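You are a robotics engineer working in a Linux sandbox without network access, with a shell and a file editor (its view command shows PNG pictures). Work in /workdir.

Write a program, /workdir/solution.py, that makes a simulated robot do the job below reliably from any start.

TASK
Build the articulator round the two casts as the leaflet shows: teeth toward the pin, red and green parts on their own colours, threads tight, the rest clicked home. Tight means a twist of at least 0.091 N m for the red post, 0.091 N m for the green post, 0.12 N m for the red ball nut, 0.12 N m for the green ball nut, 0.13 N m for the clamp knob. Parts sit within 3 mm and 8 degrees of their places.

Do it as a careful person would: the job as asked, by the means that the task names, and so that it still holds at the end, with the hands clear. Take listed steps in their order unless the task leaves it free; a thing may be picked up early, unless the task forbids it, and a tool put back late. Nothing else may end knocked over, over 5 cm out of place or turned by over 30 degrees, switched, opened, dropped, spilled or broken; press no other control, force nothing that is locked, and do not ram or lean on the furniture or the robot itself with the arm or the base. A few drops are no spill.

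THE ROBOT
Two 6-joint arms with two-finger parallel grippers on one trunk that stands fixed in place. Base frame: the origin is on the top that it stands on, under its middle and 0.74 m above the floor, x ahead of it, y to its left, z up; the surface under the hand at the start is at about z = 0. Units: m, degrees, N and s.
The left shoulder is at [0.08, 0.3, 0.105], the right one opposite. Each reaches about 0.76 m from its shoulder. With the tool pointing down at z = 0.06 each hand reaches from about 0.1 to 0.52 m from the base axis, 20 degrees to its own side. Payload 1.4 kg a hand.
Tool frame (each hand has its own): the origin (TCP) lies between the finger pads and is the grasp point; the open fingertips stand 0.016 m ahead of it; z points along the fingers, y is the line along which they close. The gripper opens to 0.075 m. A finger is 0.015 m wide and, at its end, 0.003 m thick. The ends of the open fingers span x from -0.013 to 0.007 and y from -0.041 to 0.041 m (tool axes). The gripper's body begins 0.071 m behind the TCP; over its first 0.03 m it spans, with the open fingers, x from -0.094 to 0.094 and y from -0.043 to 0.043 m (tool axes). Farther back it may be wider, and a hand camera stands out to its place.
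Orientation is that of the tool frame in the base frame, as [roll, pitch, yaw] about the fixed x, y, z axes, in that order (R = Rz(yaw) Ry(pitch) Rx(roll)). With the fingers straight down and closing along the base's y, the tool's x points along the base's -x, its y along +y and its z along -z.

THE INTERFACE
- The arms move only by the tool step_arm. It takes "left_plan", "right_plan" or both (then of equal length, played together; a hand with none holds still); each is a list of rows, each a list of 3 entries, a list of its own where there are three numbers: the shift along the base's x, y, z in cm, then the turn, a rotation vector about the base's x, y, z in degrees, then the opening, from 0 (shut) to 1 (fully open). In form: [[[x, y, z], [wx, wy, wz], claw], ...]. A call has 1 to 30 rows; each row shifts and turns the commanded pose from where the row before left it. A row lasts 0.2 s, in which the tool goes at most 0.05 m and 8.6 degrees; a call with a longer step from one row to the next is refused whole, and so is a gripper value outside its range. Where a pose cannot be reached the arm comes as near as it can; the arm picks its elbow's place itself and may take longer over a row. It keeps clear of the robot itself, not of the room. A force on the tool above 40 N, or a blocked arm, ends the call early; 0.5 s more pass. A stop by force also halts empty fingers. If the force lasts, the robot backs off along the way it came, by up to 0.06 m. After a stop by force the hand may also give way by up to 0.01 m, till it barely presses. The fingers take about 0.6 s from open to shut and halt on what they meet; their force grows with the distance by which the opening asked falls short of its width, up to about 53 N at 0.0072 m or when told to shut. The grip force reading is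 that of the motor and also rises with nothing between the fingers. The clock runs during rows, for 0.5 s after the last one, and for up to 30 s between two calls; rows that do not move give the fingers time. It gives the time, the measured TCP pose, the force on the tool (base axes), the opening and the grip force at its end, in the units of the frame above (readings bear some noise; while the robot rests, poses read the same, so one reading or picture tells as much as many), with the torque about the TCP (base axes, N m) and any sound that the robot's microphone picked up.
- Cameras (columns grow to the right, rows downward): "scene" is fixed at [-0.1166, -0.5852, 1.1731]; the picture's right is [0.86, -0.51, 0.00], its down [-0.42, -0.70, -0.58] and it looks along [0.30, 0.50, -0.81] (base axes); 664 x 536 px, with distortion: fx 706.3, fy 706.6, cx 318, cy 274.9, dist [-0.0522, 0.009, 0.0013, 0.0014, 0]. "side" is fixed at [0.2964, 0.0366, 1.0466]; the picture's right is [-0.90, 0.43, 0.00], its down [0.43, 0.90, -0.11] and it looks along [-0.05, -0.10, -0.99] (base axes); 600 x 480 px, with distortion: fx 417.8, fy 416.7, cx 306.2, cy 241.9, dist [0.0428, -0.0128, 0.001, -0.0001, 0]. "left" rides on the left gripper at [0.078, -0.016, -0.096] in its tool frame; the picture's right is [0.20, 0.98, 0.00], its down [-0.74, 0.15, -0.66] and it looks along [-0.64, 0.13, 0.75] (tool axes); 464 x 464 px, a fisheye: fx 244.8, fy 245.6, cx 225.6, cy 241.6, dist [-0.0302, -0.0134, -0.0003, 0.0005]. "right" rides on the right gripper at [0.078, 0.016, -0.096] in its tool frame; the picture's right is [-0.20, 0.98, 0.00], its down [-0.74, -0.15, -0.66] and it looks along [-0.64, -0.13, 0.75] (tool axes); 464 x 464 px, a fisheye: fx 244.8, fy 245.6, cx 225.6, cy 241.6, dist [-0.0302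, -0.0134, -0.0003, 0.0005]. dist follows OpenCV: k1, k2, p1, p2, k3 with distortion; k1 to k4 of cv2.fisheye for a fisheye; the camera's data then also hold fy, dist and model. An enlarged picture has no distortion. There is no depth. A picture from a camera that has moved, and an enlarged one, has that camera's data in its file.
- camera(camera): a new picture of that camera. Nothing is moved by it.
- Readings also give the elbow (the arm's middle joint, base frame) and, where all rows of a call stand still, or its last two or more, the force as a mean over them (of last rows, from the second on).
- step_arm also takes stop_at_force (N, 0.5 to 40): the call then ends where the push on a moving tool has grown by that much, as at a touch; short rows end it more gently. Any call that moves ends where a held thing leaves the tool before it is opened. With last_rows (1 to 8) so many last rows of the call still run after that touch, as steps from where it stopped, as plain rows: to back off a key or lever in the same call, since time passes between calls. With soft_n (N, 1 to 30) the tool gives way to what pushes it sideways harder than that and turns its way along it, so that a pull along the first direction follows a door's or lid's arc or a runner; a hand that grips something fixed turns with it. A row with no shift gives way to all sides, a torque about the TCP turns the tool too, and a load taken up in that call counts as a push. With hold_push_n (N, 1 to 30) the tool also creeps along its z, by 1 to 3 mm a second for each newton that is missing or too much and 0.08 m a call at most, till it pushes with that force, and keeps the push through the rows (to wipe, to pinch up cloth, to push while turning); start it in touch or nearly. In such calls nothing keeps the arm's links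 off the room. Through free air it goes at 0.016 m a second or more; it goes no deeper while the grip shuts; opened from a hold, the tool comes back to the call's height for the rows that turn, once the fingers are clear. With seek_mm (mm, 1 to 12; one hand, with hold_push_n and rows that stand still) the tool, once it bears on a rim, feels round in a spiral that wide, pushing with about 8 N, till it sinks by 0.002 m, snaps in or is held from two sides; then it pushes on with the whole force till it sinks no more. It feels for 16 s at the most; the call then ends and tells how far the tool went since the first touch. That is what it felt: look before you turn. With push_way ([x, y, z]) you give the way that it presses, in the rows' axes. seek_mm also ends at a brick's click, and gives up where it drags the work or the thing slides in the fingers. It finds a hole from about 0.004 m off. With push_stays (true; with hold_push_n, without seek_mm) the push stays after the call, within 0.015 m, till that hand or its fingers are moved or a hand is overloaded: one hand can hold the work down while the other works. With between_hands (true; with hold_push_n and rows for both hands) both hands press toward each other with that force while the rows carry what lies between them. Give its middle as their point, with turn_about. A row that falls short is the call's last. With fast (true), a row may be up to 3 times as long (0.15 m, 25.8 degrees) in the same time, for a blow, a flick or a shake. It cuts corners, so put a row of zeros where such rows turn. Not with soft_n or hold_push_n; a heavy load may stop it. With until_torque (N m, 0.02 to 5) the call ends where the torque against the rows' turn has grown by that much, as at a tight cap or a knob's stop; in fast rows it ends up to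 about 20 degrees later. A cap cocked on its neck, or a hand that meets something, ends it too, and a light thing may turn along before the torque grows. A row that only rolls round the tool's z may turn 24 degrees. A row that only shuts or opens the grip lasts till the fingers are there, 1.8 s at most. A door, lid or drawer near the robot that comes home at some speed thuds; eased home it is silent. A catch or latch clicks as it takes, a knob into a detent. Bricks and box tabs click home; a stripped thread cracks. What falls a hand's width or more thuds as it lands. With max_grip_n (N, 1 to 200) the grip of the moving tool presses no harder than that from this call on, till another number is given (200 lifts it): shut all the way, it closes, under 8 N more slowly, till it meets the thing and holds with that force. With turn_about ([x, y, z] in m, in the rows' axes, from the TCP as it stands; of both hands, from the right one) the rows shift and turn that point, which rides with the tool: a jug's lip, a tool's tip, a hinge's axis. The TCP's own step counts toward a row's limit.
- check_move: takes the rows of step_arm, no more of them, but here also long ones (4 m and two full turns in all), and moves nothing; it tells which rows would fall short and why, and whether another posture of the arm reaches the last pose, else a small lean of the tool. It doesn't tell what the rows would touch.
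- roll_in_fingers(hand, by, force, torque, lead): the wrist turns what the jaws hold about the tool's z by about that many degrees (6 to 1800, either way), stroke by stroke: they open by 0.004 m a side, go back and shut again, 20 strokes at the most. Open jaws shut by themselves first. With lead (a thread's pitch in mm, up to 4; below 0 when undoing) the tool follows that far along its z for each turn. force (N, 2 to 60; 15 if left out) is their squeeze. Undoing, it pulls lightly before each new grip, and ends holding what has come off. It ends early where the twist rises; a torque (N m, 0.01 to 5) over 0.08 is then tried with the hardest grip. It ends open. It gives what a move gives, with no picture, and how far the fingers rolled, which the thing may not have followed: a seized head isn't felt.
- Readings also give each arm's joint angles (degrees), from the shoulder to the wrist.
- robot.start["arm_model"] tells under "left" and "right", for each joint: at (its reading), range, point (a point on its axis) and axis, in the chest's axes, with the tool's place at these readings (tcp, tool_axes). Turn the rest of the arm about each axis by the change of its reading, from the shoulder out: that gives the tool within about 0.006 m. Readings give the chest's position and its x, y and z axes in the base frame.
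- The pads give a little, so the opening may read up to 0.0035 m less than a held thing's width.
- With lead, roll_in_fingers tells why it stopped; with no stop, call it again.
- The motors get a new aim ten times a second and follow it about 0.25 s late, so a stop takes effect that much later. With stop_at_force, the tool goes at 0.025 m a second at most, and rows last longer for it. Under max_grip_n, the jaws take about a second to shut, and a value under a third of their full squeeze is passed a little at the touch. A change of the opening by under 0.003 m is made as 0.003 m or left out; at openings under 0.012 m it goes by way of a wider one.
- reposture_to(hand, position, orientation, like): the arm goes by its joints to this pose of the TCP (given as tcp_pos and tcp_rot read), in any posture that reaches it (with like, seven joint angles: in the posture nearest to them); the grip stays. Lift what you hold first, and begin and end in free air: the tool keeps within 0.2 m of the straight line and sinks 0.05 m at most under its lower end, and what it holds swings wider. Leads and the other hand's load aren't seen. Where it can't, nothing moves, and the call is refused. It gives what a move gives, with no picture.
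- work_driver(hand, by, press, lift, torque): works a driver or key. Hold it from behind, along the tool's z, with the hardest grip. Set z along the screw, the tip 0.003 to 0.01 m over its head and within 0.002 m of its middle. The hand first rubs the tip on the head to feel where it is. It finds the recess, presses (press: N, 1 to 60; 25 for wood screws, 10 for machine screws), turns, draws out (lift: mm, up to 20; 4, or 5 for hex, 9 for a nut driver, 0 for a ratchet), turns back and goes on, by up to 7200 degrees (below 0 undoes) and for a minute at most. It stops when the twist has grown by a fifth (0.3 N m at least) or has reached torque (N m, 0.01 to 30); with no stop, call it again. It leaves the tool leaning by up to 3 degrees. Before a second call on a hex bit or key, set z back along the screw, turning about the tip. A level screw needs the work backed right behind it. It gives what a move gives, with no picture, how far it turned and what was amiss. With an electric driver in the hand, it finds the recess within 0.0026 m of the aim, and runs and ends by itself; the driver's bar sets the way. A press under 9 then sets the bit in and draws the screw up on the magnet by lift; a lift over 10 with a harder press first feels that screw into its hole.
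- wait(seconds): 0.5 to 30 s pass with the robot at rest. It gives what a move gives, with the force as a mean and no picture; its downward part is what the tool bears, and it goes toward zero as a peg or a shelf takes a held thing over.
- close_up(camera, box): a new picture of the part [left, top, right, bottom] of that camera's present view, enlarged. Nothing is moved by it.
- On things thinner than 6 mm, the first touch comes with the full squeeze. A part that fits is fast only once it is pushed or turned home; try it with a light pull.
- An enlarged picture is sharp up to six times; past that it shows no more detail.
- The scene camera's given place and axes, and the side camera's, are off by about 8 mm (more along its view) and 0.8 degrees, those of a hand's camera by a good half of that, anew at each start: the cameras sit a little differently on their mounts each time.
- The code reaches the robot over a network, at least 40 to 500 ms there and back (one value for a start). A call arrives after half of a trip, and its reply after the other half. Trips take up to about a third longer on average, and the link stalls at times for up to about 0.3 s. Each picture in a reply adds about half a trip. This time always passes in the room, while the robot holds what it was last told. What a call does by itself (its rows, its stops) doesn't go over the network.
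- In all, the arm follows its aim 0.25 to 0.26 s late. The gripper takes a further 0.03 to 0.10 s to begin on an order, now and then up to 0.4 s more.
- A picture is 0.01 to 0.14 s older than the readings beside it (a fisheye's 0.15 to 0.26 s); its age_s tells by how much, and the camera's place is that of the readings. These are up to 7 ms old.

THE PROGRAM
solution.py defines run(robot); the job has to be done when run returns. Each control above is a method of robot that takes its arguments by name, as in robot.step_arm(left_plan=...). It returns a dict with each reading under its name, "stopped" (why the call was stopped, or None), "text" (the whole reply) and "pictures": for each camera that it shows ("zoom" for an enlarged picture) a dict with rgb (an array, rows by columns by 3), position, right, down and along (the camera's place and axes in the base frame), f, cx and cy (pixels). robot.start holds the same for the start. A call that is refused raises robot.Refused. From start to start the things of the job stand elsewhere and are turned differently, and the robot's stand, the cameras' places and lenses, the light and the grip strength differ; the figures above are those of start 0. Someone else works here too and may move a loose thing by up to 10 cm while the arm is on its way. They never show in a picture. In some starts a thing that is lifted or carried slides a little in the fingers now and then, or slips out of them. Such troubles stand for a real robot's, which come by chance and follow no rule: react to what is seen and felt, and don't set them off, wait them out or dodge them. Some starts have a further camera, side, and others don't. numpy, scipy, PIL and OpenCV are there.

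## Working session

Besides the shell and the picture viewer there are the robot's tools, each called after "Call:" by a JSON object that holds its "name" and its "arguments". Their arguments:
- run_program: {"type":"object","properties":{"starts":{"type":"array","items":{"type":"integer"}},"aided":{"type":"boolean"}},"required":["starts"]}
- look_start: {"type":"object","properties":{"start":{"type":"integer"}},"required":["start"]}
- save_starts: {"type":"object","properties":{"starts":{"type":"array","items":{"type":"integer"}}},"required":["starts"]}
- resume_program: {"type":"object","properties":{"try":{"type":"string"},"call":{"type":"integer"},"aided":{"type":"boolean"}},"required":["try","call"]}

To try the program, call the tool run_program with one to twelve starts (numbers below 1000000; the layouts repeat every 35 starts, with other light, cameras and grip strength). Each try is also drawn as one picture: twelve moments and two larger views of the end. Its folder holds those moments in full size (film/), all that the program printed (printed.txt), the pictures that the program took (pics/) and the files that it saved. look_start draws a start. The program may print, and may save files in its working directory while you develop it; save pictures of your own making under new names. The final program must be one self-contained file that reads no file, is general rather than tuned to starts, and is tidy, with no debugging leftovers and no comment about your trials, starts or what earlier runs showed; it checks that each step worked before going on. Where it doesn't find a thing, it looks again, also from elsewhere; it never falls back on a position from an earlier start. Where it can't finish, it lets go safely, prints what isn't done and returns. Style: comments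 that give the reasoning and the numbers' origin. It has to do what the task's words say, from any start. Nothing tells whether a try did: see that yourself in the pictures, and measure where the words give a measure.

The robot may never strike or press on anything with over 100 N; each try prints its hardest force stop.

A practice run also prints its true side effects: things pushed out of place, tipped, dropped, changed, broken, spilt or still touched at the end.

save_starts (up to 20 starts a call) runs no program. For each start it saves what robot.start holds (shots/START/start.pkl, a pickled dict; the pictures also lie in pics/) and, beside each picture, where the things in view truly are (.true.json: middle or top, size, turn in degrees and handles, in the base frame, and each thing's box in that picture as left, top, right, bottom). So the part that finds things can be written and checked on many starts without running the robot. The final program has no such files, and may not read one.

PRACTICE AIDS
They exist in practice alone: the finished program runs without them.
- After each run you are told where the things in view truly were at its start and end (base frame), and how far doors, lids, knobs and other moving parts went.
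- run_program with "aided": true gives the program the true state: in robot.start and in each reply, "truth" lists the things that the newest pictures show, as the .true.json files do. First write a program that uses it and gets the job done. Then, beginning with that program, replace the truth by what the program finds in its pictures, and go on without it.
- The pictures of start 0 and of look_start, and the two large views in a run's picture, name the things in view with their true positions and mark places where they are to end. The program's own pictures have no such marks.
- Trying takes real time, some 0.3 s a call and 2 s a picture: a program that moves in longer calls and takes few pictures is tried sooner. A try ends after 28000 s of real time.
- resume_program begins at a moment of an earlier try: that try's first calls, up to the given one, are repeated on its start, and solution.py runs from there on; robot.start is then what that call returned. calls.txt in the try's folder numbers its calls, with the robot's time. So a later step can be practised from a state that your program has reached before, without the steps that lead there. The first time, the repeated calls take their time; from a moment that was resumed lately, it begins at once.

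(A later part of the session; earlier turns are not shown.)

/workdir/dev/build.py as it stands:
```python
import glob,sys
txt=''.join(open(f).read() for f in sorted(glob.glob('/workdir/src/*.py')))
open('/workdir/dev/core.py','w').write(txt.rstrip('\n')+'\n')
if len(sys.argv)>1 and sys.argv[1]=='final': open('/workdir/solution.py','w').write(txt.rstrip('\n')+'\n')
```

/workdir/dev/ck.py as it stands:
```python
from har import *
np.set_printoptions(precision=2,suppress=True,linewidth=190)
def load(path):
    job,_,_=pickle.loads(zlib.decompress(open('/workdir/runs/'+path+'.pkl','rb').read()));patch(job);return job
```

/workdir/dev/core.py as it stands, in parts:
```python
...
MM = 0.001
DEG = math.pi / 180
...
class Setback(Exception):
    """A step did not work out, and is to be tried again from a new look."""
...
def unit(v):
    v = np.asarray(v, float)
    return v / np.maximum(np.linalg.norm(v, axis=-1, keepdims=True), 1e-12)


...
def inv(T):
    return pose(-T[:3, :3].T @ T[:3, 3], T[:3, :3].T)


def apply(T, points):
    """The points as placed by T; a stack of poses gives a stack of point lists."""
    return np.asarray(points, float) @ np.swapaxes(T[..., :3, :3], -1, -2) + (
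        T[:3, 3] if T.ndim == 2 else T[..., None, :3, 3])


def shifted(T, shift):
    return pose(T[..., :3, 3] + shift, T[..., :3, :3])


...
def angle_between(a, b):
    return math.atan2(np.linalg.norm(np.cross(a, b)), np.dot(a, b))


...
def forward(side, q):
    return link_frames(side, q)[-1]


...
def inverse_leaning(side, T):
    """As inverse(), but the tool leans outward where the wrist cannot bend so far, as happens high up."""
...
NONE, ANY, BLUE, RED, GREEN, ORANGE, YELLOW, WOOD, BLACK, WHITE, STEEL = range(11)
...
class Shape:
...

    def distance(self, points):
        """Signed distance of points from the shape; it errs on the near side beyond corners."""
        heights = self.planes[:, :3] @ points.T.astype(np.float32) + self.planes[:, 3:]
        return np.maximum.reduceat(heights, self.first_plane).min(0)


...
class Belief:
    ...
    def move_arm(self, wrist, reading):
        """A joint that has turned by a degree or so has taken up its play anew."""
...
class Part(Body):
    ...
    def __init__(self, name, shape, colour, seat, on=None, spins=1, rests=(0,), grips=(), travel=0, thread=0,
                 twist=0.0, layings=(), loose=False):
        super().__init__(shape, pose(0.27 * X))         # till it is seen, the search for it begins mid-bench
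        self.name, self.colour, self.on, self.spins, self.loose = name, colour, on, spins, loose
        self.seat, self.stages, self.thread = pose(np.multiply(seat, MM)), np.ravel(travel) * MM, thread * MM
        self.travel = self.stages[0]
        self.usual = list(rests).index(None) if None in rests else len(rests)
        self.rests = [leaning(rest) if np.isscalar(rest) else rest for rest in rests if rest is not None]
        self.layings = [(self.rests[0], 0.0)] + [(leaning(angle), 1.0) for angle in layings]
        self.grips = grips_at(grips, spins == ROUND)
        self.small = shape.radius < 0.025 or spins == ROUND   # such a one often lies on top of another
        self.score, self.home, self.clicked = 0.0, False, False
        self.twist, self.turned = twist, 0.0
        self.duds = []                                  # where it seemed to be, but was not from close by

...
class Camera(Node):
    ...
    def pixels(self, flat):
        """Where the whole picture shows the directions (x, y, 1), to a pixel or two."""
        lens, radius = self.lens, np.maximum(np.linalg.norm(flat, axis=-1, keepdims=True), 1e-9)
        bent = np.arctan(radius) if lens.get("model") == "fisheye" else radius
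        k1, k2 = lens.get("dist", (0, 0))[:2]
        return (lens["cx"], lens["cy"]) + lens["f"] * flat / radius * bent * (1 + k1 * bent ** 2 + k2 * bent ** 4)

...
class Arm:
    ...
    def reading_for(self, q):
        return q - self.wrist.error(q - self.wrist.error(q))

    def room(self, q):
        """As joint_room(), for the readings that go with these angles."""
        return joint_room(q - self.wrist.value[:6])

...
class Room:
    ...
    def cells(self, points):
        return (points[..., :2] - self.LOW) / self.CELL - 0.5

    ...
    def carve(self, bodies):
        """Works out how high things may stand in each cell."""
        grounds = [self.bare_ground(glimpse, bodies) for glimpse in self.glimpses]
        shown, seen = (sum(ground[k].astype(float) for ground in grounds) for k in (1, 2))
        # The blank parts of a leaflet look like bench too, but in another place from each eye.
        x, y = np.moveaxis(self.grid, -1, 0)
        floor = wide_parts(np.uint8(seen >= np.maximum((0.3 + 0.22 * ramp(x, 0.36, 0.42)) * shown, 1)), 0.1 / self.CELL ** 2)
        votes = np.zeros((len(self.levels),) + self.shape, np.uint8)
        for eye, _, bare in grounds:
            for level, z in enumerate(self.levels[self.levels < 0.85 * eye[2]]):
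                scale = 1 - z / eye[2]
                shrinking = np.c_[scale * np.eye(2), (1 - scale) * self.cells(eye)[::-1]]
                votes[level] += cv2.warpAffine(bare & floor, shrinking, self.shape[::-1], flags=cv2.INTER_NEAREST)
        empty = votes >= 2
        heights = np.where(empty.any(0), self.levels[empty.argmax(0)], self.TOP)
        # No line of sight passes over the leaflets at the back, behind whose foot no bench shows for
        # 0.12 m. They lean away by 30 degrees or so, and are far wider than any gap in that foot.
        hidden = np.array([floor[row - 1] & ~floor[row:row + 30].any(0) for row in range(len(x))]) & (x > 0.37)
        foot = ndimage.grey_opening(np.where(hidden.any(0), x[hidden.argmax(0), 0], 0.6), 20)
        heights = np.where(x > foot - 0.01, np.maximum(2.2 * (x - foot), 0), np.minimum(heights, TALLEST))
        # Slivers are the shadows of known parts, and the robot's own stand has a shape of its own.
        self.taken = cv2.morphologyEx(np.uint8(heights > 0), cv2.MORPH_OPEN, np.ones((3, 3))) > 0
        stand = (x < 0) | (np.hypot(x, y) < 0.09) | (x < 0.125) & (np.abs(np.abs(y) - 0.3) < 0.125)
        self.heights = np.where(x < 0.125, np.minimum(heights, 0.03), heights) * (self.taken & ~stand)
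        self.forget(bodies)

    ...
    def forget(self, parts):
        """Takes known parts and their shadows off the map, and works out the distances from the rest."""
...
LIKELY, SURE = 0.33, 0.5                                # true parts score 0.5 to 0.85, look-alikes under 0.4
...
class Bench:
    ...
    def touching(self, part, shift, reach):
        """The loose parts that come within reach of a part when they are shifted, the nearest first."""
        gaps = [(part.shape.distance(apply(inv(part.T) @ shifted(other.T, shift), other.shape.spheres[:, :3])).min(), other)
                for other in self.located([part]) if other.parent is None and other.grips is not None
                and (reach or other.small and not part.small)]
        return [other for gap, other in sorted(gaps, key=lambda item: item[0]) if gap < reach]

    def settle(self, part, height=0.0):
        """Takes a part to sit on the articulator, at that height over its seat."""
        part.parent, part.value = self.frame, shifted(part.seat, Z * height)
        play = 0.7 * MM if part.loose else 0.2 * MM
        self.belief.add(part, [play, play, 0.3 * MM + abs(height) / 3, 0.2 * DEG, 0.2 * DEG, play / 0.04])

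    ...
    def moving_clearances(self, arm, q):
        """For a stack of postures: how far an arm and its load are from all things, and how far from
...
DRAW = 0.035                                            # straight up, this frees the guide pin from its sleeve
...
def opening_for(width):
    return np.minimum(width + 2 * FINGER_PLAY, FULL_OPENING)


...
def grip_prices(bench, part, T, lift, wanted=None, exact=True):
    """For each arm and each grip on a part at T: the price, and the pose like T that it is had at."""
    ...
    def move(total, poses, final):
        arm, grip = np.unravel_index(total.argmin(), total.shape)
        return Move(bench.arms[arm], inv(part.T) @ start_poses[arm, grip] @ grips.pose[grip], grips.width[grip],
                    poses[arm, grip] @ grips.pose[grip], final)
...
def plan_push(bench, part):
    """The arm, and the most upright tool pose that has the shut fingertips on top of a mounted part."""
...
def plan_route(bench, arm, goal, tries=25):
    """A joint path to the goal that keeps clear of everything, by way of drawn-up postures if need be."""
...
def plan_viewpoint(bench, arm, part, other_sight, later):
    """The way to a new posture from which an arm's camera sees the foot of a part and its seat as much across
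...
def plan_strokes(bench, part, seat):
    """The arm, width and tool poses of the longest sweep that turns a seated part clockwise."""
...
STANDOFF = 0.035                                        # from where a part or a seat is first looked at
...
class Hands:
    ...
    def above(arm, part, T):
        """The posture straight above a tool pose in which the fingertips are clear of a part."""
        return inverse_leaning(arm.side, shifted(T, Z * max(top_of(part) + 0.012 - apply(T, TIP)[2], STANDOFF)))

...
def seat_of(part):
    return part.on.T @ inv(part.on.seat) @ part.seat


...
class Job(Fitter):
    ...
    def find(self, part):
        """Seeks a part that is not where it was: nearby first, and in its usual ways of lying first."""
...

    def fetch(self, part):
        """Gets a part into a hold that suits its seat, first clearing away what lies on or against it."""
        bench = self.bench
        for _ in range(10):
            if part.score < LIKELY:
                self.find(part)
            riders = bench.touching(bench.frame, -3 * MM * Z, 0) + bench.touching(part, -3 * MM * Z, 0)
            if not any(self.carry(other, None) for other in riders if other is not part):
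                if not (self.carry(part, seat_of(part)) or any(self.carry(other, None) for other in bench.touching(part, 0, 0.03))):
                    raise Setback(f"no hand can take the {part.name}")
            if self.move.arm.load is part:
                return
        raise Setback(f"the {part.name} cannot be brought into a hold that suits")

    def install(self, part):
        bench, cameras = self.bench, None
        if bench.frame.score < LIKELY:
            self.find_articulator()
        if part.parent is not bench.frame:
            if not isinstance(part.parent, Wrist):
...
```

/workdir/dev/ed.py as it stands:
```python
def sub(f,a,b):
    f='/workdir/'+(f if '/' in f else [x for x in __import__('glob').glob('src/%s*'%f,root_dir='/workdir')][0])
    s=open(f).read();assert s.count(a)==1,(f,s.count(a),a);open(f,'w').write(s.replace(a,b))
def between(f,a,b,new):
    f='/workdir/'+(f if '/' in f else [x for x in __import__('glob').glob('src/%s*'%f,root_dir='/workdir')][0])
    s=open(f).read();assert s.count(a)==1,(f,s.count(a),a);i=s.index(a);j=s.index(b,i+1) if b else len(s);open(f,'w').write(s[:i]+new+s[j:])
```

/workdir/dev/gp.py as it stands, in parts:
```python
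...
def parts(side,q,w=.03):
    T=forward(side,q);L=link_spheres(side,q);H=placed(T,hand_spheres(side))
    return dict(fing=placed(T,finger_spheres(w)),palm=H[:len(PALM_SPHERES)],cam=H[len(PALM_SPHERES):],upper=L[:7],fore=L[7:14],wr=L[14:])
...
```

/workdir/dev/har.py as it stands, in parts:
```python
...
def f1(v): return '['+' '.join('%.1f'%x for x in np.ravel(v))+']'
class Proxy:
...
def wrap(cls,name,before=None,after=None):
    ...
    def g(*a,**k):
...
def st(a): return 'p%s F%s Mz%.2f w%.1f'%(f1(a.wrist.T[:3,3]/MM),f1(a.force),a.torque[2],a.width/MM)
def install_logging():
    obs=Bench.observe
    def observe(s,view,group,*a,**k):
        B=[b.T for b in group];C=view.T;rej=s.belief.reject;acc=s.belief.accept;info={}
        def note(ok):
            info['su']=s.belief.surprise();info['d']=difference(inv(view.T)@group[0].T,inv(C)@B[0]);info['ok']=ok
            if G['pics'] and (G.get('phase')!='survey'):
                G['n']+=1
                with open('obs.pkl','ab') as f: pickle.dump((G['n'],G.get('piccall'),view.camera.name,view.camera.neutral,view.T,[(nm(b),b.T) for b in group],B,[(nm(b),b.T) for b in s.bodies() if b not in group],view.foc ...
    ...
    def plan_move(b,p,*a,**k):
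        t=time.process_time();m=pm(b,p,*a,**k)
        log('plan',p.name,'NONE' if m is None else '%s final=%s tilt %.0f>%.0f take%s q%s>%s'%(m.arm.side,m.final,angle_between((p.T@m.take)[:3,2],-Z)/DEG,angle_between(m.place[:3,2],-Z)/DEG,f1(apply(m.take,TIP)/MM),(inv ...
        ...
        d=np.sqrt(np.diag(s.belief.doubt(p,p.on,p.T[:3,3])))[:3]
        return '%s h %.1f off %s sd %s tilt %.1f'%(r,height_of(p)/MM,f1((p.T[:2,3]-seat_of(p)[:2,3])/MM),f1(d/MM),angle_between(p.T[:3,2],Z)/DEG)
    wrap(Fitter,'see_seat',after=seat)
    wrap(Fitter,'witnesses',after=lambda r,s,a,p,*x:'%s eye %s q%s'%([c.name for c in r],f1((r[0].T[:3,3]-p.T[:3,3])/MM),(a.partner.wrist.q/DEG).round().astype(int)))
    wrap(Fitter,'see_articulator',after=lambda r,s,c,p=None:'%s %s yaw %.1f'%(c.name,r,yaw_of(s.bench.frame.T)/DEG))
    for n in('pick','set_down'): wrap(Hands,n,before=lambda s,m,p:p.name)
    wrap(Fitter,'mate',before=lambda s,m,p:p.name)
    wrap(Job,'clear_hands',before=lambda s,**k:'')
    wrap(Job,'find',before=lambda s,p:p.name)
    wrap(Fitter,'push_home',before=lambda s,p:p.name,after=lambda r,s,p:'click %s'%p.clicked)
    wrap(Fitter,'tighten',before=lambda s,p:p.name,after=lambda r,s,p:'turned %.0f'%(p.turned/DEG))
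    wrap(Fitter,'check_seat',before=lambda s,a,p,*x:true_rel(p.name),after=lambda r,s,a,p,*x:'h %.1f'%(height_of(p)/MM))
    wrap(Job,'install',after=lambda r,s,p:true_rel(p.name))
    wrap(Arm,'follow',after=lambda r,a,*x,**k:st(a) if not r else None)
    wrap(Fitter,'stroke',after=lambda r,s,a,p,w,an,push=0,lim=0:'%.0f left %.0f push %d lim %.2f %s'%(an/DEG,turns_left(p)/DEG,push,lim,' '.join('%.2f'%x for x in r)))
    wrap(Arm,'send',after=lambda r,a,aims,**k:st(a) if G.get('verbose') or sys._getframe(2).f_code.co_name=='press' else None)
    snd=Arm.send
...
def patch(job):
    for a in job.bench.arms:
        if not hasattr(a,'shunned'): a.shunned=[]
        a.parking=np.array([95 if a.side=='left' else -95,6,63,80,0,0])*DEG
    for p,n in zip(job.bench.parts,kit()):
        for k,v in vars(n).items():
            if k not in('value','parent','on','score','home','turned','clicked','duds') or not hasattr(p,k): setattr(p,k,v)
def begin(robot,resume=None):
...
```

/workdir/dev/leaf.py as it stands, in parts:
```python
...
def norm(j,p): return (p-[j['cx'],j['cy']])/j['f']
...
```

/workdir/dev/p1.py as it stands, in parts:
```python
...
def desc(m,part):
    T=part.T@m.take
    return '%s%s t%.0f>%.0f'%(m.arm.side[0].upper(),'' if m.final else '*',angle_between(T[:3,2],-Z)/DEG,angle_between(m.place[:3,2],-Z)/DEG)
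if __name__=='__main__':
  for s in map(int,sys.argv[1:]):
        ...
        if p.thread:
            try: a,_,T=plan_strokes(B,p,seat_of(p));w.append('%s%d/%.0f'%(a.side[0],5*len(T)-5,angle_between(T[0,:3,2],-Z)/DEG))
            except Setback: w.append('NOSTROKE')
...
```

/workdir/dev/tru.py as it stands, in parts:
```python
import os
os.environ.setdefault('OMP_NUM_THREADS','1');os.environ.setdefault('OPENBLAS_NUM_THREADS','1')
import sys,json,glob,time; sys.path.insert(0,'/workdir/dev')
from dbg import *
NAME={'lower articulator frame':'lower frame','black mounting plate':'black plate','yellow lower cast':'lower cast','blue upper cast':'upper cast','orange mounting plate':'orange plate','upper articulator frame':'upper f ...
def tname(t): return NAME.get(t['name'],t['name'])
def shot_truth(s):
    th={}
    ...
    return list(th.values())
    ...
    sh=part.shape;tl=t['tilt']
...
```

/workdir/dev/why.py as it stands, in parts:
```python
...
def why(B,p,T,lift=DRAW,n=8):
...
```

View /workdir/tmp/m.png

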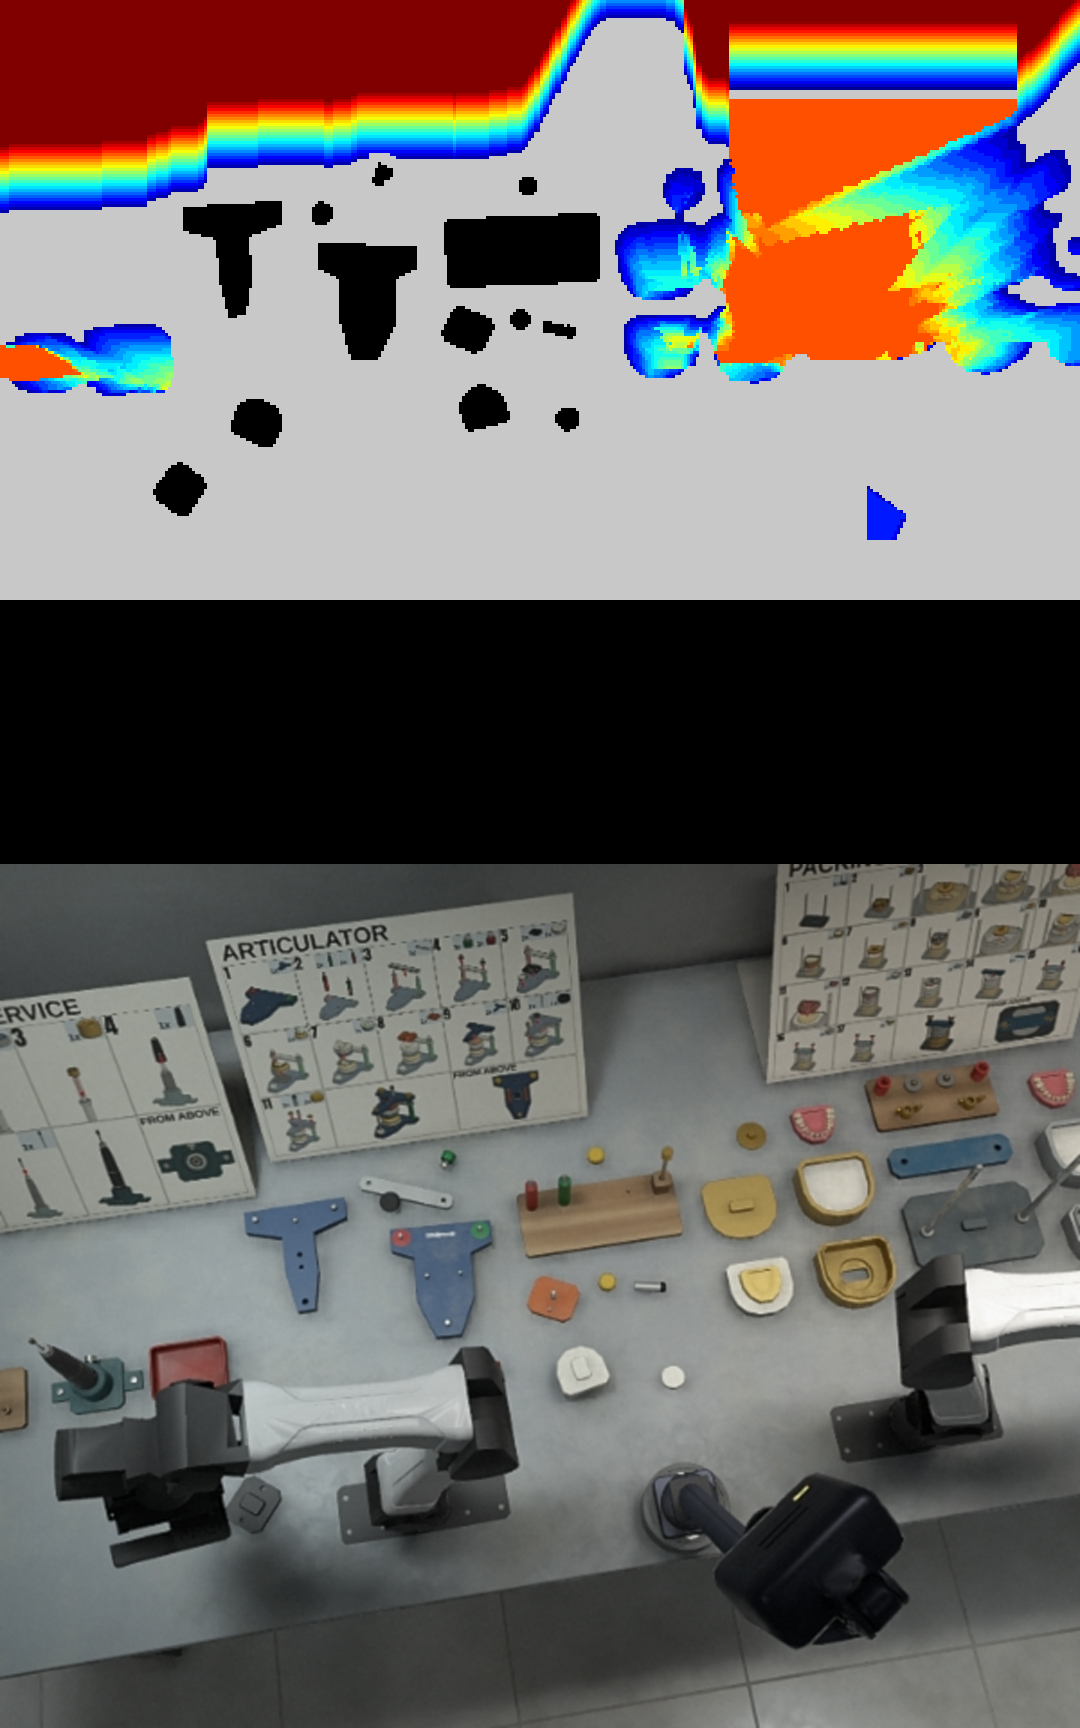

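```bash
cd /workdir/dev; cat leaf.py | head -30; python3 - <<'EOF'
from ck import *
print(sorted({t['name'] for s in range(0,35,3) for t in shot_truth(s)}))
for s in range(35):
    th=shot_truth(s);K={p.name for p in kit()}
    o=sorted([(t['centre'][0],tname(t),t['centre'][1],t['yaw'],t['tilt']) for t in th if tname(t) in K])[-2:]
    print(s,o)
EOF
```

```text
import cv2, json, numpy as np, glob
# leaflet corners in run003 zoom 1
j=json.load(open('runs/003_start0/pics/001_zoom.json'))
c=np.array([[240,8],[549,297],[322,565],[70,250]],float)
def norm(j,p): return (p-[j['cx'],j['cy']])/j['f']
n=norm(j,c)
W,H=2000,1500
Hm=cv2.getPerspectiveTransform(np.float32([[0,0],[W,0],[W,H],[0,H]]),np.float32(n))
acc=np.zeros((H,W,3));wt=np.zeros((H,W,1))
for f in sorted(glob.glob('runs/004_start0/pics/*_zoom.png'))[:15]:
    j=json.load(open(f[:-3]+'json')); im=cv2.imread(f)
    K=np.array([[j['f'],0,j['cx']],[0,j['f'],j['cy']],[0,0,1]])
    w=cv2.warpPerspective(im,K@Hm,(W,H),flags=cv2.INTER_CUBIC|cv2.WARP_INVERSE_MAP)
    m=cv2.warpPerspective(np.ones(im.shape[:2],np.float32),K@Hm,(W,H),flags=cv2.WARP_INVERSE_MAP)>0.999
    acc+=w*m[...,None];wt+=m[...,None]
out=(acc/np.maximum(wt,1)).astype(np.uint8)
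cv2.imwrite('tmp/leaf.png',out)
cv2.imwrite('tmp/leaf1.png',out[100:1000,:1200]);cv2.imwrite('tmp/leaf2.png',out[100:1000,1100:]);cv2.imwrite('tmp/leaf3.png',out[950:,:1600])
fs=sorted(glob.glob('runs/004_start0/pics/*_zoom.png'))[15:]
ims=[cv2.imread(f)[68:468,132:532] for f in fs]
cv2.imwrite('tmp/parts.png',np.vstack([np.hstack(ims[i*3:i*3+3]) for i in range(3)]))
['black mounting plate', 'blue upper cast', 'clamp knob', 'cross bar', 'green ball nut', 'green post', 'guide pin', 'joint cap', 'lower articulator frame', 'orange mounting plate', 'pin table', 'red ball nut', 'red post', 'upper articulator frame', 'yellow lower cast']
0 [(0.452, 'green ball nut', -0.232, -77.0, 90), (0.461, 'pin table', 0.216, 112.0, 0)]
1 [(0.372, 'red post', -0.052, -92.0, 0), (0.437, 'cross bar', 0.007, -90.0, 0)]
2 [(0.497, 'green ball nut', -0.171, 52.0, 90), (0.5, 'clamp knob', -0.298, 134.0, 0)]
3 [(0.482, 'cross bar', -0.296, 67.0, 0), (0.49, 'joint cap', -0.436, 45.0, 0)]
4 [(0.482, 'joint cap', -0.251, 61.0, 0), (0.488, 'clamp knob', -0.14, 69.0, 0)]
5 [(0.479, 'pin table', -0.21, -36.0, 0), (0.49, 'joint cap', -0.007, -102.0, 0)]
6 [(0.495, 'clamp knob', -0.561, -172.0, 0), (0.558, 'pin table', -0.615, -176.0, 0)]
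7 [(0.495, 'clamp knob', 0.275, -168.0, 0), (0.496, 'joint cap', 0.146, -38.0, 0)]
8 [(0.471, 'joint cap', -0.149, -100.0, 0), (0.471, 'pin table', 0.043, -129.0, 0)]
9 [(0.47, 'green ball nut', -0.216, 63.0, 90), (0.476, 'cross bar', -0.047, 83.0, 0)]
10 [(0.484, 'clamp knob', -0.262, 17.0, 0), (0.549, 'joint cap', -0.222, -163.0, 0)]
11 [(0.488, 'joint cap', -0.158, 12.0, 0), (0.569, 'joint cap', -0.361, -178.0, 0)]
12 [(0.491, 'pin table', 0.405, -45.0, 0), (0.498, 'green ball nut', 0.311, -44.0, 90)]
13 [(0.474, 'joint cap', 0.019, -101.0, 0), (0.495, 'green ball nut', 0.214, 149.0, 90)]
14 [(0.449, 'cross bar', 0.086, 18.0, 0), (0.465, 'green ball nut', -0.087, -152.0, 90)]
15 [(0.458, 'cross bar', -0.008, -160.0, 0), (0.475, 'joint cap', -0.249, 80.0, 0)]
16 [(0.481, 'joint cap', -0.016, -100.0, 0), (0.539, 'joint cap', -0.198, 43.0, 0)]
17 [(0.423, 'joint cap', -0.139, 104.0, 0), (0.428, 'green ball nut', -0.084, -86.0, 90)]
18 [(0.471, 'joint cap', -0.38, 69.0, 0), (0.482, 'clamp knob', -0.293, 116.0, 0)]
19 [(0.498, 'joint cap', -0.394, -14.0, 0), (0.499, 'red ball nut', -0.319, 77.0, 90)]
20 [(0.436, 'green ball nut', -0.171, -177.0, 90), (0.459, 'red ball nut', -0.264, 139.0, 90)]
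21 [(0.48, 'pin table', -0.231, 149.0, 0), (0.489, 'green ball nut', -0.37, -115.0, 90)]
22 [(0.488, 'cross bar', -0.037, 97.0, 0), (0.491, 'green ball nut', -0.205, 68.0, 90)]
23 [(0.494, 'red ball nut', 0.06, 66.0, 90), (0.496, 'clamp knob', 0.012, -68.0, 0)]
24 [(0.444, 'cross bar', -0.13, 88.0, 0), (0.444, 'joint cap', 0.016, 173.0, 0)]
25 [(0.454, 'clamp knob', 0.136, 61.0, 0), (0.491, 'cross bar', 0.243, 86.0, 0)]
26 [(0.493, 'red ball nut', 0.179, 115.0, 90), (0.575, 'upper cast', -0.19, 155.0, 0)]
27 [(0.47, 'cross bar', 0.055, 113.0, 0), (0.563, 'upper cast', -0.303, 103.0, 0)]
28 [(0.482, 'cross bar', -0.174, 90.0, 0), (0.509, 'red ball nut', -0.274, 104.0, 90)]
29 [(0.49, 'joint cap', -0.405, 70.0, 0), (0.496, 'pin table', -0.149, -147.0, 0)]
30 [(0.488, 'joint cap', 0.091, -135.0, 0), (0.569, 'pin table', -0.029, 59.0, 0)]
31 [(0.407, 'cross bar', 0.007, -97.0, 0), (0.415, 'orange plate', -0.277, 170.0, 0)]
32 [(0.453, 'cross bar', -0.331, -3.0, 0), (0.481, 'clamp knob', -0.492, 112.0, 0)]
33 [(0.424, 'cross bar', -0.193, 82.0, 0), (0.484, 'pin table', -0.341, -97.0, 0)]
34 [(0.47, 'clamp knob', -0.067, -12.0, 0), (0.583, 'pin table', -0.227, -80.0, 0)]
```

```bash
cd /workdir/dev; python3 - <<'EOF'
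from ck import *
from scipy.optimize import least_squares
job=load('030_start13/ck_05');B=job.bench
cam=[c for c in B.fixed if c.name=='side'][0];T=cam.mount.T
px=np.array([[270,1160],[587,1116],[572,893],[207,940]],float);px[:,1]-=864;px=(px+.5)/1.8-.5
def pts(p):
    x,y,yaw,w,h,lean=p;u=np.array([-math.sin(yaw),math.cos(yaw),0]);v=np.array([math.cos(yaw)*math.sin(lean),math.sin(yaw)*math.sin(lean),math.cos(lean)]);o=np.array([x,y,0])
    return np.array([o+u*w/2,o-u*w/2,o-u*w/2+v*h,o+u*w/2+v*h])
def res(p):
    l=apply(inv(T),pts(p));return (cam.pixels(l[:,:2]/l[:,2:])-px).ravel()
r=least_squares(res,[.52,.2,0,.4,.3,.5]);print(r.x,r.x[[2,5]]/DEG,r.fun,pts(r.x))
h=B.room.heights
for y in np.arange(.04,.44,.05):
    c=B.room.cells(np.array([.5,y])).round().astype(int);col=h[:,c[1]];x=B.room.grid[:,0,0];k=np.flatnonzero(col<.1)[-1];print('%.2f foot %.3f'%(y,x[k]-col[k]/2.2),end='; ')
EOF
```

```text
[0.53 0.24 0.03 0.42 0.3  0.54] [ 1.84 31.22] [ 0.08  0.    0.13 -0.03 -0.11  0.11 -0.08 -0.08] [[0.52 0.45 0.  ]
 [0.53 0.03 0.  ]
 [0.69 0.03 0.26]
 [0.67 0.46 0.26]]
0.04 foot 0.514; 0.09 foot 0.506; 0.14 foot 0.506; 0.19 foot 0.506; 0.24 foot 0.506; 0.29 foot 0.494; 0.34 foot 0.498; 0.39 foot 0.494; 
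```

```bash
cd /workdir; python3 - <<'EOF'
import sys;sys.path.insert(0,'/workdir/dev')
from ed import *
sub('62','np.maximum(2.2 * (x - foot), 0)','np.maximum(2 * (x - foot - self.CELL), 0)')
sub('62','''    def distance(self, points):''','''    def give_way(self, point):
        """Blur and shadows make things seem up to 20 mm bigger; this takes 8 mm off those near a point."""
        near = np.linalg.norm(self.grid - point[:2], axis=2) < 0.2
        self.heights[near] = ndimage.grey_erosion(self.heights, 5)[near]
        self.forget([])

    def distance(self, points):''')
between('80','    def fetch(self, part):','    def install','''    def fetch(self, part):
        """Gets a part into a hold that suits its seat, first clearing away what lies on or against it."""
        bench = self.bench
        for _ in range(12):
            if part.score < LIKELY:
                self.find(part)
            riders = bench.touching(bench.frame, -3 * MM * Z, 0) + bench.touching(part, -3 * MM * Z, 0)
            if any(self.carry(other, None) for other in riders if other is not part) or self.carry(part, seat_of(part)):
                if self.move.arm.load is part:
                    return
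            elif part.cramped < 2 or not any(self.carry(other, None) for other in bench.touching(part, 0, 0.03)):
                if part.cramped == 3:
                    part.score = 0.0                    # perhaps it does not lie as it seemed to
                    raise Setback(f"no hand can take the {part.name}")
                part.cramped += 1
                bench.room.give_way(part.T[:3, 3])
        raise Setback(f"the {part.name} cannot be brought into a hold that suits")

''')
sub('38','''        self.duds = []''','''        self.cramped = 0                                # how often there seemed to be no room to take it
        self.duds = []''')
sub('dev/har.py',"'turned','clicked','duds')","'turned','clicked','duds','cramped')")
sub('dev/har.py',"    wrap(Job,'find',","    wrap(Room,'give_way',before=lambda s,p:f1(p/MM))\n    wrap(Job,'find',")
EOF
python3 dev/build.py; cd dev; cat > p2.py <<'EOF'
# offline walk through the plans from a survey checkpoint
from ck import *
from p1 import desc
def walk(path):
    job=load(path);B=job.bench;o=[];t0=time.process_time()
    for a in B.arms: B.belief.move_arm(a.wrist,a.reading_for(a.parking))
    def put(a,q): B.belief.move_arm(a.wrist,a.reading_for(q))
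    def goto(a,q,w):
        if not a.room(q)>-2*DEG: w.append('!REACH');return
        put(a.partner,a.partner.parking)
        try:
            path=plan_route(B,a,q);g=B.moving_clearances(a,path)
            if g[1].min()<-0.005: w.append('shy%.0f'%(g[1].min()/MM))
        except Setback: w.append('!ROUTE')
        put(a,q)
    def carry(p,seat,w):
        m=plan_move(B,p,seat)
        if m is None: return None
        w.append(('' if seat is not None else '<'+p.name+'>')+desc(m,p));a=m.arm;a.opening=a.width=float(opening_for(m.width))
        goto(a,job.above(a,p,p.T@m.take),w);put(a,inverse_leaning(a.side,shifted(p.T@m.take,Z*(DRAW+.005))))
        a.load=p;a.opening=0;a.width=m.width;p.parent=a.wrist;p.value=inv(m.take)
        goto(a,inverse_leaning(a.side,shifted(m.place,Z*(p.travel+.025 if m.final else STANDOFF))),w)
        if m.final:
            put(a,inverse_leaning(a.side,shifted(m.place,Z*(p.travel+.012))));drop=p.travel+.012
            later=[inverse_leaning(a.side,shifted(a.wrist.T,Z*r)) for r in(-drop,-drop/2,0,.04)]
            later=np.vstack([s(q) for q in later if not np.isnan(q).any() for s in(a.spheres,a.ends)]);sight=unit(p.T[:3,3]-a.camera.T[:3,3])
            path=plan_viewpoint(B,a.partner,p,sight,later)
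            if path is None: w.append('!VIEW')
            else:
                e=(forward(a.partner.side,path[-1])@a.partner.camera.mount.value)[:3,3]-p.T[:3,3];an=angle_between(-e,sight)/DEG
                if np.linalg.norm(e)>.4 or not 35<an<145: w.append('v%.0f/%.0f'%(np.linalg.norm(e)*100,an))
        a.load=None;p.parent=None;p.value=m.place@inv(m.take);a.opening=a.width=float(opening_for(m.width))
        if m.final: put(a,job.above(a,p,m.place))
        return m
    for p in B.parts[1:]:
        if p.home: continue
        w=[]
        if p.score<LIKELY: w.append('!UNSEEN')
        for k in range(8 if p.score>=LIKELY else 0):
            riders=B.touching(B.frame,-3*MM*Z,0)+B.touching(p,-3*MM*Z,0)
            if any(carry(x,None,w) for x in riders if x is not p): continue
            m=carry(p,seat_of(p),w)
            if m is not None:
                if m.final: break
            elif p.cramped<2 or not any(carry(x,None,w) for x in B.touching(p,0,.03)):
                if p.cramped==3: w.append('!NONE');break
                p.cramped+=1;B.room.give_way(p.T[:3,3]);w.append('gw')
        p.score=1;B.settle(p,0)
        try:
            if p.thread:
                a,wd,T=plan_strokes(B,p,seat_of(p));w.append('%s%d/%.0f'%(a.side[0],5*len(T)-5,angle_between(T[0,:3,2],-Z)/DEG))
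            elif not p.loose:
                a,T=plan_push(B,p);t=angle_between(T[:3,2],-Z)/DEG
                if t>1: w.append('p%.0f'%t)
        except Setback: w.append('!STROKE')
        p.home=True
        if len(w)>1 or w[0][0]=='!' or '-v' in sys.argv: o.append(p.name.replace('ball ','')+' '+','.join(w))
    print(path,'%.0fs'%(time.process_time()-t0),' | '.join(o),flush=True)
if __name__=='__main__':
    for p in sys.argv[1:]:
        if p[0]!='-': walk(p)
EOF
python3 p2.py 030_start13/ck_01 030_start0/ck_01 & python3 p2.py 030_start3/ck_01 030_start11/ck_01; wait
```

```text
030_start13/ck_01 38s red post L t0>0,l200/0 | green post L t0>0,l200/0 | cross bar <clamp knob>L* t13>23,L t1>0 | red nut L* t0>0,L t45>45,l200/0 | green nut gw,gw,gw,!NONE,l200/0 | black plate L* t1>0,L t30>30 | lower cast L* t7>7,shy-7,L t30>30 | clamp knob L t8>7,l200/0 | support pin R* t1>0,L t45>45,p7
030_start3/ck_01 42s red post R t0>0,r200/0 | green post R t0>0,r200/0 | cross bar <clamp knob>R* t19>7,R t0>0 | red nut R* t10>8,R t45>45,v51/75,r200/0 | green nut R* t5>15,R t45>45,r200/0 | pin table gw,gw,<joint cap>R* t0>0,gw,!NONE | lower cast R* t0>0,R t30>30 | orange plate R t30>30,shy-11,shy-11 | upper frame R* t0>0,R t15>15 | clamp knob R t7>7,r200/0 | support pin R t44>45,p7 | joint cap R t0>0,p7 | joint cap R t15>15,p7
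030_start0/ck_01 37s red post L t0>0,l200/0 | green post L t0>0,l200/0 | red nut R t33>60,l200/0 | green nut R* t0>0,L t45>45,l200/0 | black plate gw,gw,gw,!NONE | lower cast L* t15>15,R t7>7,v41/23 | clamp knob L t0>0,l200/0 | support pin L t37>52,p7
030_start11/ck_01 34s red post R t0>0,r200/0 | green post R t0>0,r200/0 | red nut R t42>52,r200/8 | green nut R* t18>23,L t45>45,r200/0 | pin table L t10>22,v35/26 | clamp knob R t8>7,r200/0 | support pin gw,gw,gw,!NONE,p15 | joint cap R t8>7,p8 | joint cap R t15>15,p7
```

```bash
cd /workdir/dev; cat > /tmp/w.py <<'EOF'
import sys;sys.path.insert(0,'/workdir/dev')
from why import *
for ck,k in (('030_start13/ck_01',5),('030_start3/ck_01',7),('030_start0/ck_01',6),('030_start11/ck_01',14)):
    job=load(ck);B=job.bench;p=B.parts[k];print('==',ck,p.name,p.T[:3,3],p.T[2,:3])
    if k==5:
        for _ in range(2): B.room.give_way(p.T[:3,3])
    why(B,p,p.T,n=5)
    pr,_=grip_prices(B,p,p.T,DRAW);print(np.isfinite(pr).sum(1),pr.min(1))
EOF
python3 /tmp/w.py
```

```text
== 030_start13/ck_01 green ball nut [0.5  0.22 0.01] [-0.04 -1.   -0.01]
left 30
 price 0.5 tilt 8 [-12.  42.  70.  61.   2.  17.] fingers -14.0 beside -14.0 things -16.0 robot 98.7 own 5.0
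 price 0.6 tilt 16 [-11.  34.  83.  48.   5.  18.] fingers -6.0 beside -6.0 things 1.9 robot 97.2 own 5.0
 price 0.7 tilt 1 [-12.  51.  54.  74.   0.  17.] fingers -14.0 beside -14.0 things -24.1 robot 100.3 own 5.2
 price 0.9 tilt 31 [ -8.  22. 105.  24.  10.  18.] fingers 4.8 beside 9.8 things 20.0 robot 94.2 own 5.0
 price 1.2 tilt 38 [ -7.  18. 114.  12.  13.  18.] fingers 2.3 beside 7.3 things 9.2 robot 93.1 own 5.0
right 0
[12  0] [0.83  inf]
== 030_start3/ck_01 pin table [ 0.53 -0.42  0.  ] [ 0.02 -0.77  0.64]
left 0
right 20
 price 1.0 tilt 17 [-14.  46.  64.  54.  -4. -14.] fingers -14.0 beside -14.0 things -16.0 robot 99.4 own 5.0
 price 1.0 tilt 17 [-14.  46.  64.  53.  -4. -14.] fingers -14.0 beside -14.0 things -16.0 robot 99.5 own 4.9
 price 1.4 tilt 32 [-16.  32.  91.  26.  -9. -14.] fingers -14.0 beside -10.0 things -5.5 robot 96.6 own 4.9
 price 1.5 tilt 10 [-13.  57.  44.  70.  -2. -14.] fingers -14.0 beside -14.0 things -16.0 robot 100.9 own 4.9
 price 1.6 tilt 40 [-17.  27. 102.  13. -11. -13.] fingers -4.4 beside -4.4 things -3.2 robot 95.6 own 4.9
[0 0] [inf inf]
== 030_start0/ck_01 black plate [0.14 0.24 0.  ] [-0.   -0.01  1.  ]
left 56
 price 1.0 tilt 1 [-39. -27. 150.  57.   0.   4.] fingers 1.4 beside 6.4 things 20.0 robot -48.1 own 5.0
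 price 1.0 tilt 1 [-13. -37. 153.  63.   1. -60.] fingers 3.5 beside 8.5 things 20.0 robot -10.8 own 5.0
 price 1.1 tilt 7 [-75. -34. 154.  63.  -7.  58.] fingers 2.8 beside 7.8 things 20.0 robot -10.3 own 5.0
 price 1.2 tilt 15 [-84. -26. 153.  62. -12.  49.] fingers 2.1 beside 7.1 things 20.0 robot -8.1 own 5.0
 price 1.3 tilt 22 [-90. -17. 152.  61. -16.  41.] fingers 1.4 beside 6.4 things 20.0 robot -7.5 own 5.0
 price 2.7 tilt 23 [-21. -35. 152.  71.  21. 114.] fingers 1.8 beside 6.8 things 20.0 robot -16.7 own 5.0
right 8
 price 1.9 tilt 30 [86. 51. 57. 48. 19. 35.] fingers 1.3 beside 6.3 things 20.0 robot -10.5 own 5.0
 price 1.9 tilt 30 [86. 51. 57. 48. 19. 35.] fingers 1.3 beside 6.3 things 20.0 robot -10.5 own 5.0
 price 2.1 tilt 29 [ 77.  59.  41.  64. -25. -55.] fingers 1.8 beside 6.8 things 20.0 robot 2.7 own 5.0
 price 2.1 tilt 29 [ 77.  59.  41.  64. -25. -55.] fingers 1.8 beside 6.8 things 20.0 robot 2.7 own 5.0
 price 2.3 tilt 37 [ 75.  53.  55.  53. -32. -56.] fingers 1.2 beside 6.2 things 6.5 robot 3.2 own 5.0
 price 2.3 tilt 37 [ 75.  53.  55.  53. -32. -56.] fingers 1.2 beside 6.2 things 6.5 robot 3.2 own 5.0
 price 3.9 tilt 29 [ 69.  50.  68.  50. -27. 116.] fingers 1.1 beside 6.1 things 11.8 robot 3.2 own 5.0
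 price 3.9 tilt 29 [ 69.  50.  68.  50. -27. 116.] fingers 1.1 beside 6.1 things 11.8 robot 3.2 own 5.0
[0 0] [inf inf]
== 030_start11/ck_01 support pin [ 0.14 -0.36  0.01] [-0.   -1.    0.01]
left 2
 price 4.4 tilt 44 [-79.  60.  47.  30.  15.  16.] fingers 2.6 beside 7.6 things 10.3 robot -8.8 own 4.6
 price 4.7 tilt 44 [-79.  61.  46.  31.  15.  16.] fingers 1.1 beside 6.1 things 8.8 robot -9.3 own 4.5
right 35
 price 1.1 tilt 1 [-47. -36. 153.  64.  -0.  54.] fingers 5.3 beside 10.3 things 11.7 robot -16.0 own 4.5
 price 1.1 tilt 8 [-55. -29. 152.  62.  -6.  45.] fingers 2.6 beside 7.6 things 20.0 robot -10.4 own 4.6
 price 1.2 tilt 16 [-62. -20. 150.  62. -10.  38.] fingers 4.0 beside 9.0 things 20.0 robot -3.5 own 4.6
 price 1.4 tilt 23 [-66. -11. 148.  62. -13.  32.] fingers 1.4 beside 6.4 things 20.0 robot 4.7 own 4.5
 price 1.6 tilt 31 [-70.  -2. 146.  63. -15.  27.] fingers 2.7 beside 7.7 things 20.0 robot 8.6 own 4.9
[0 0] [inf inf]
```

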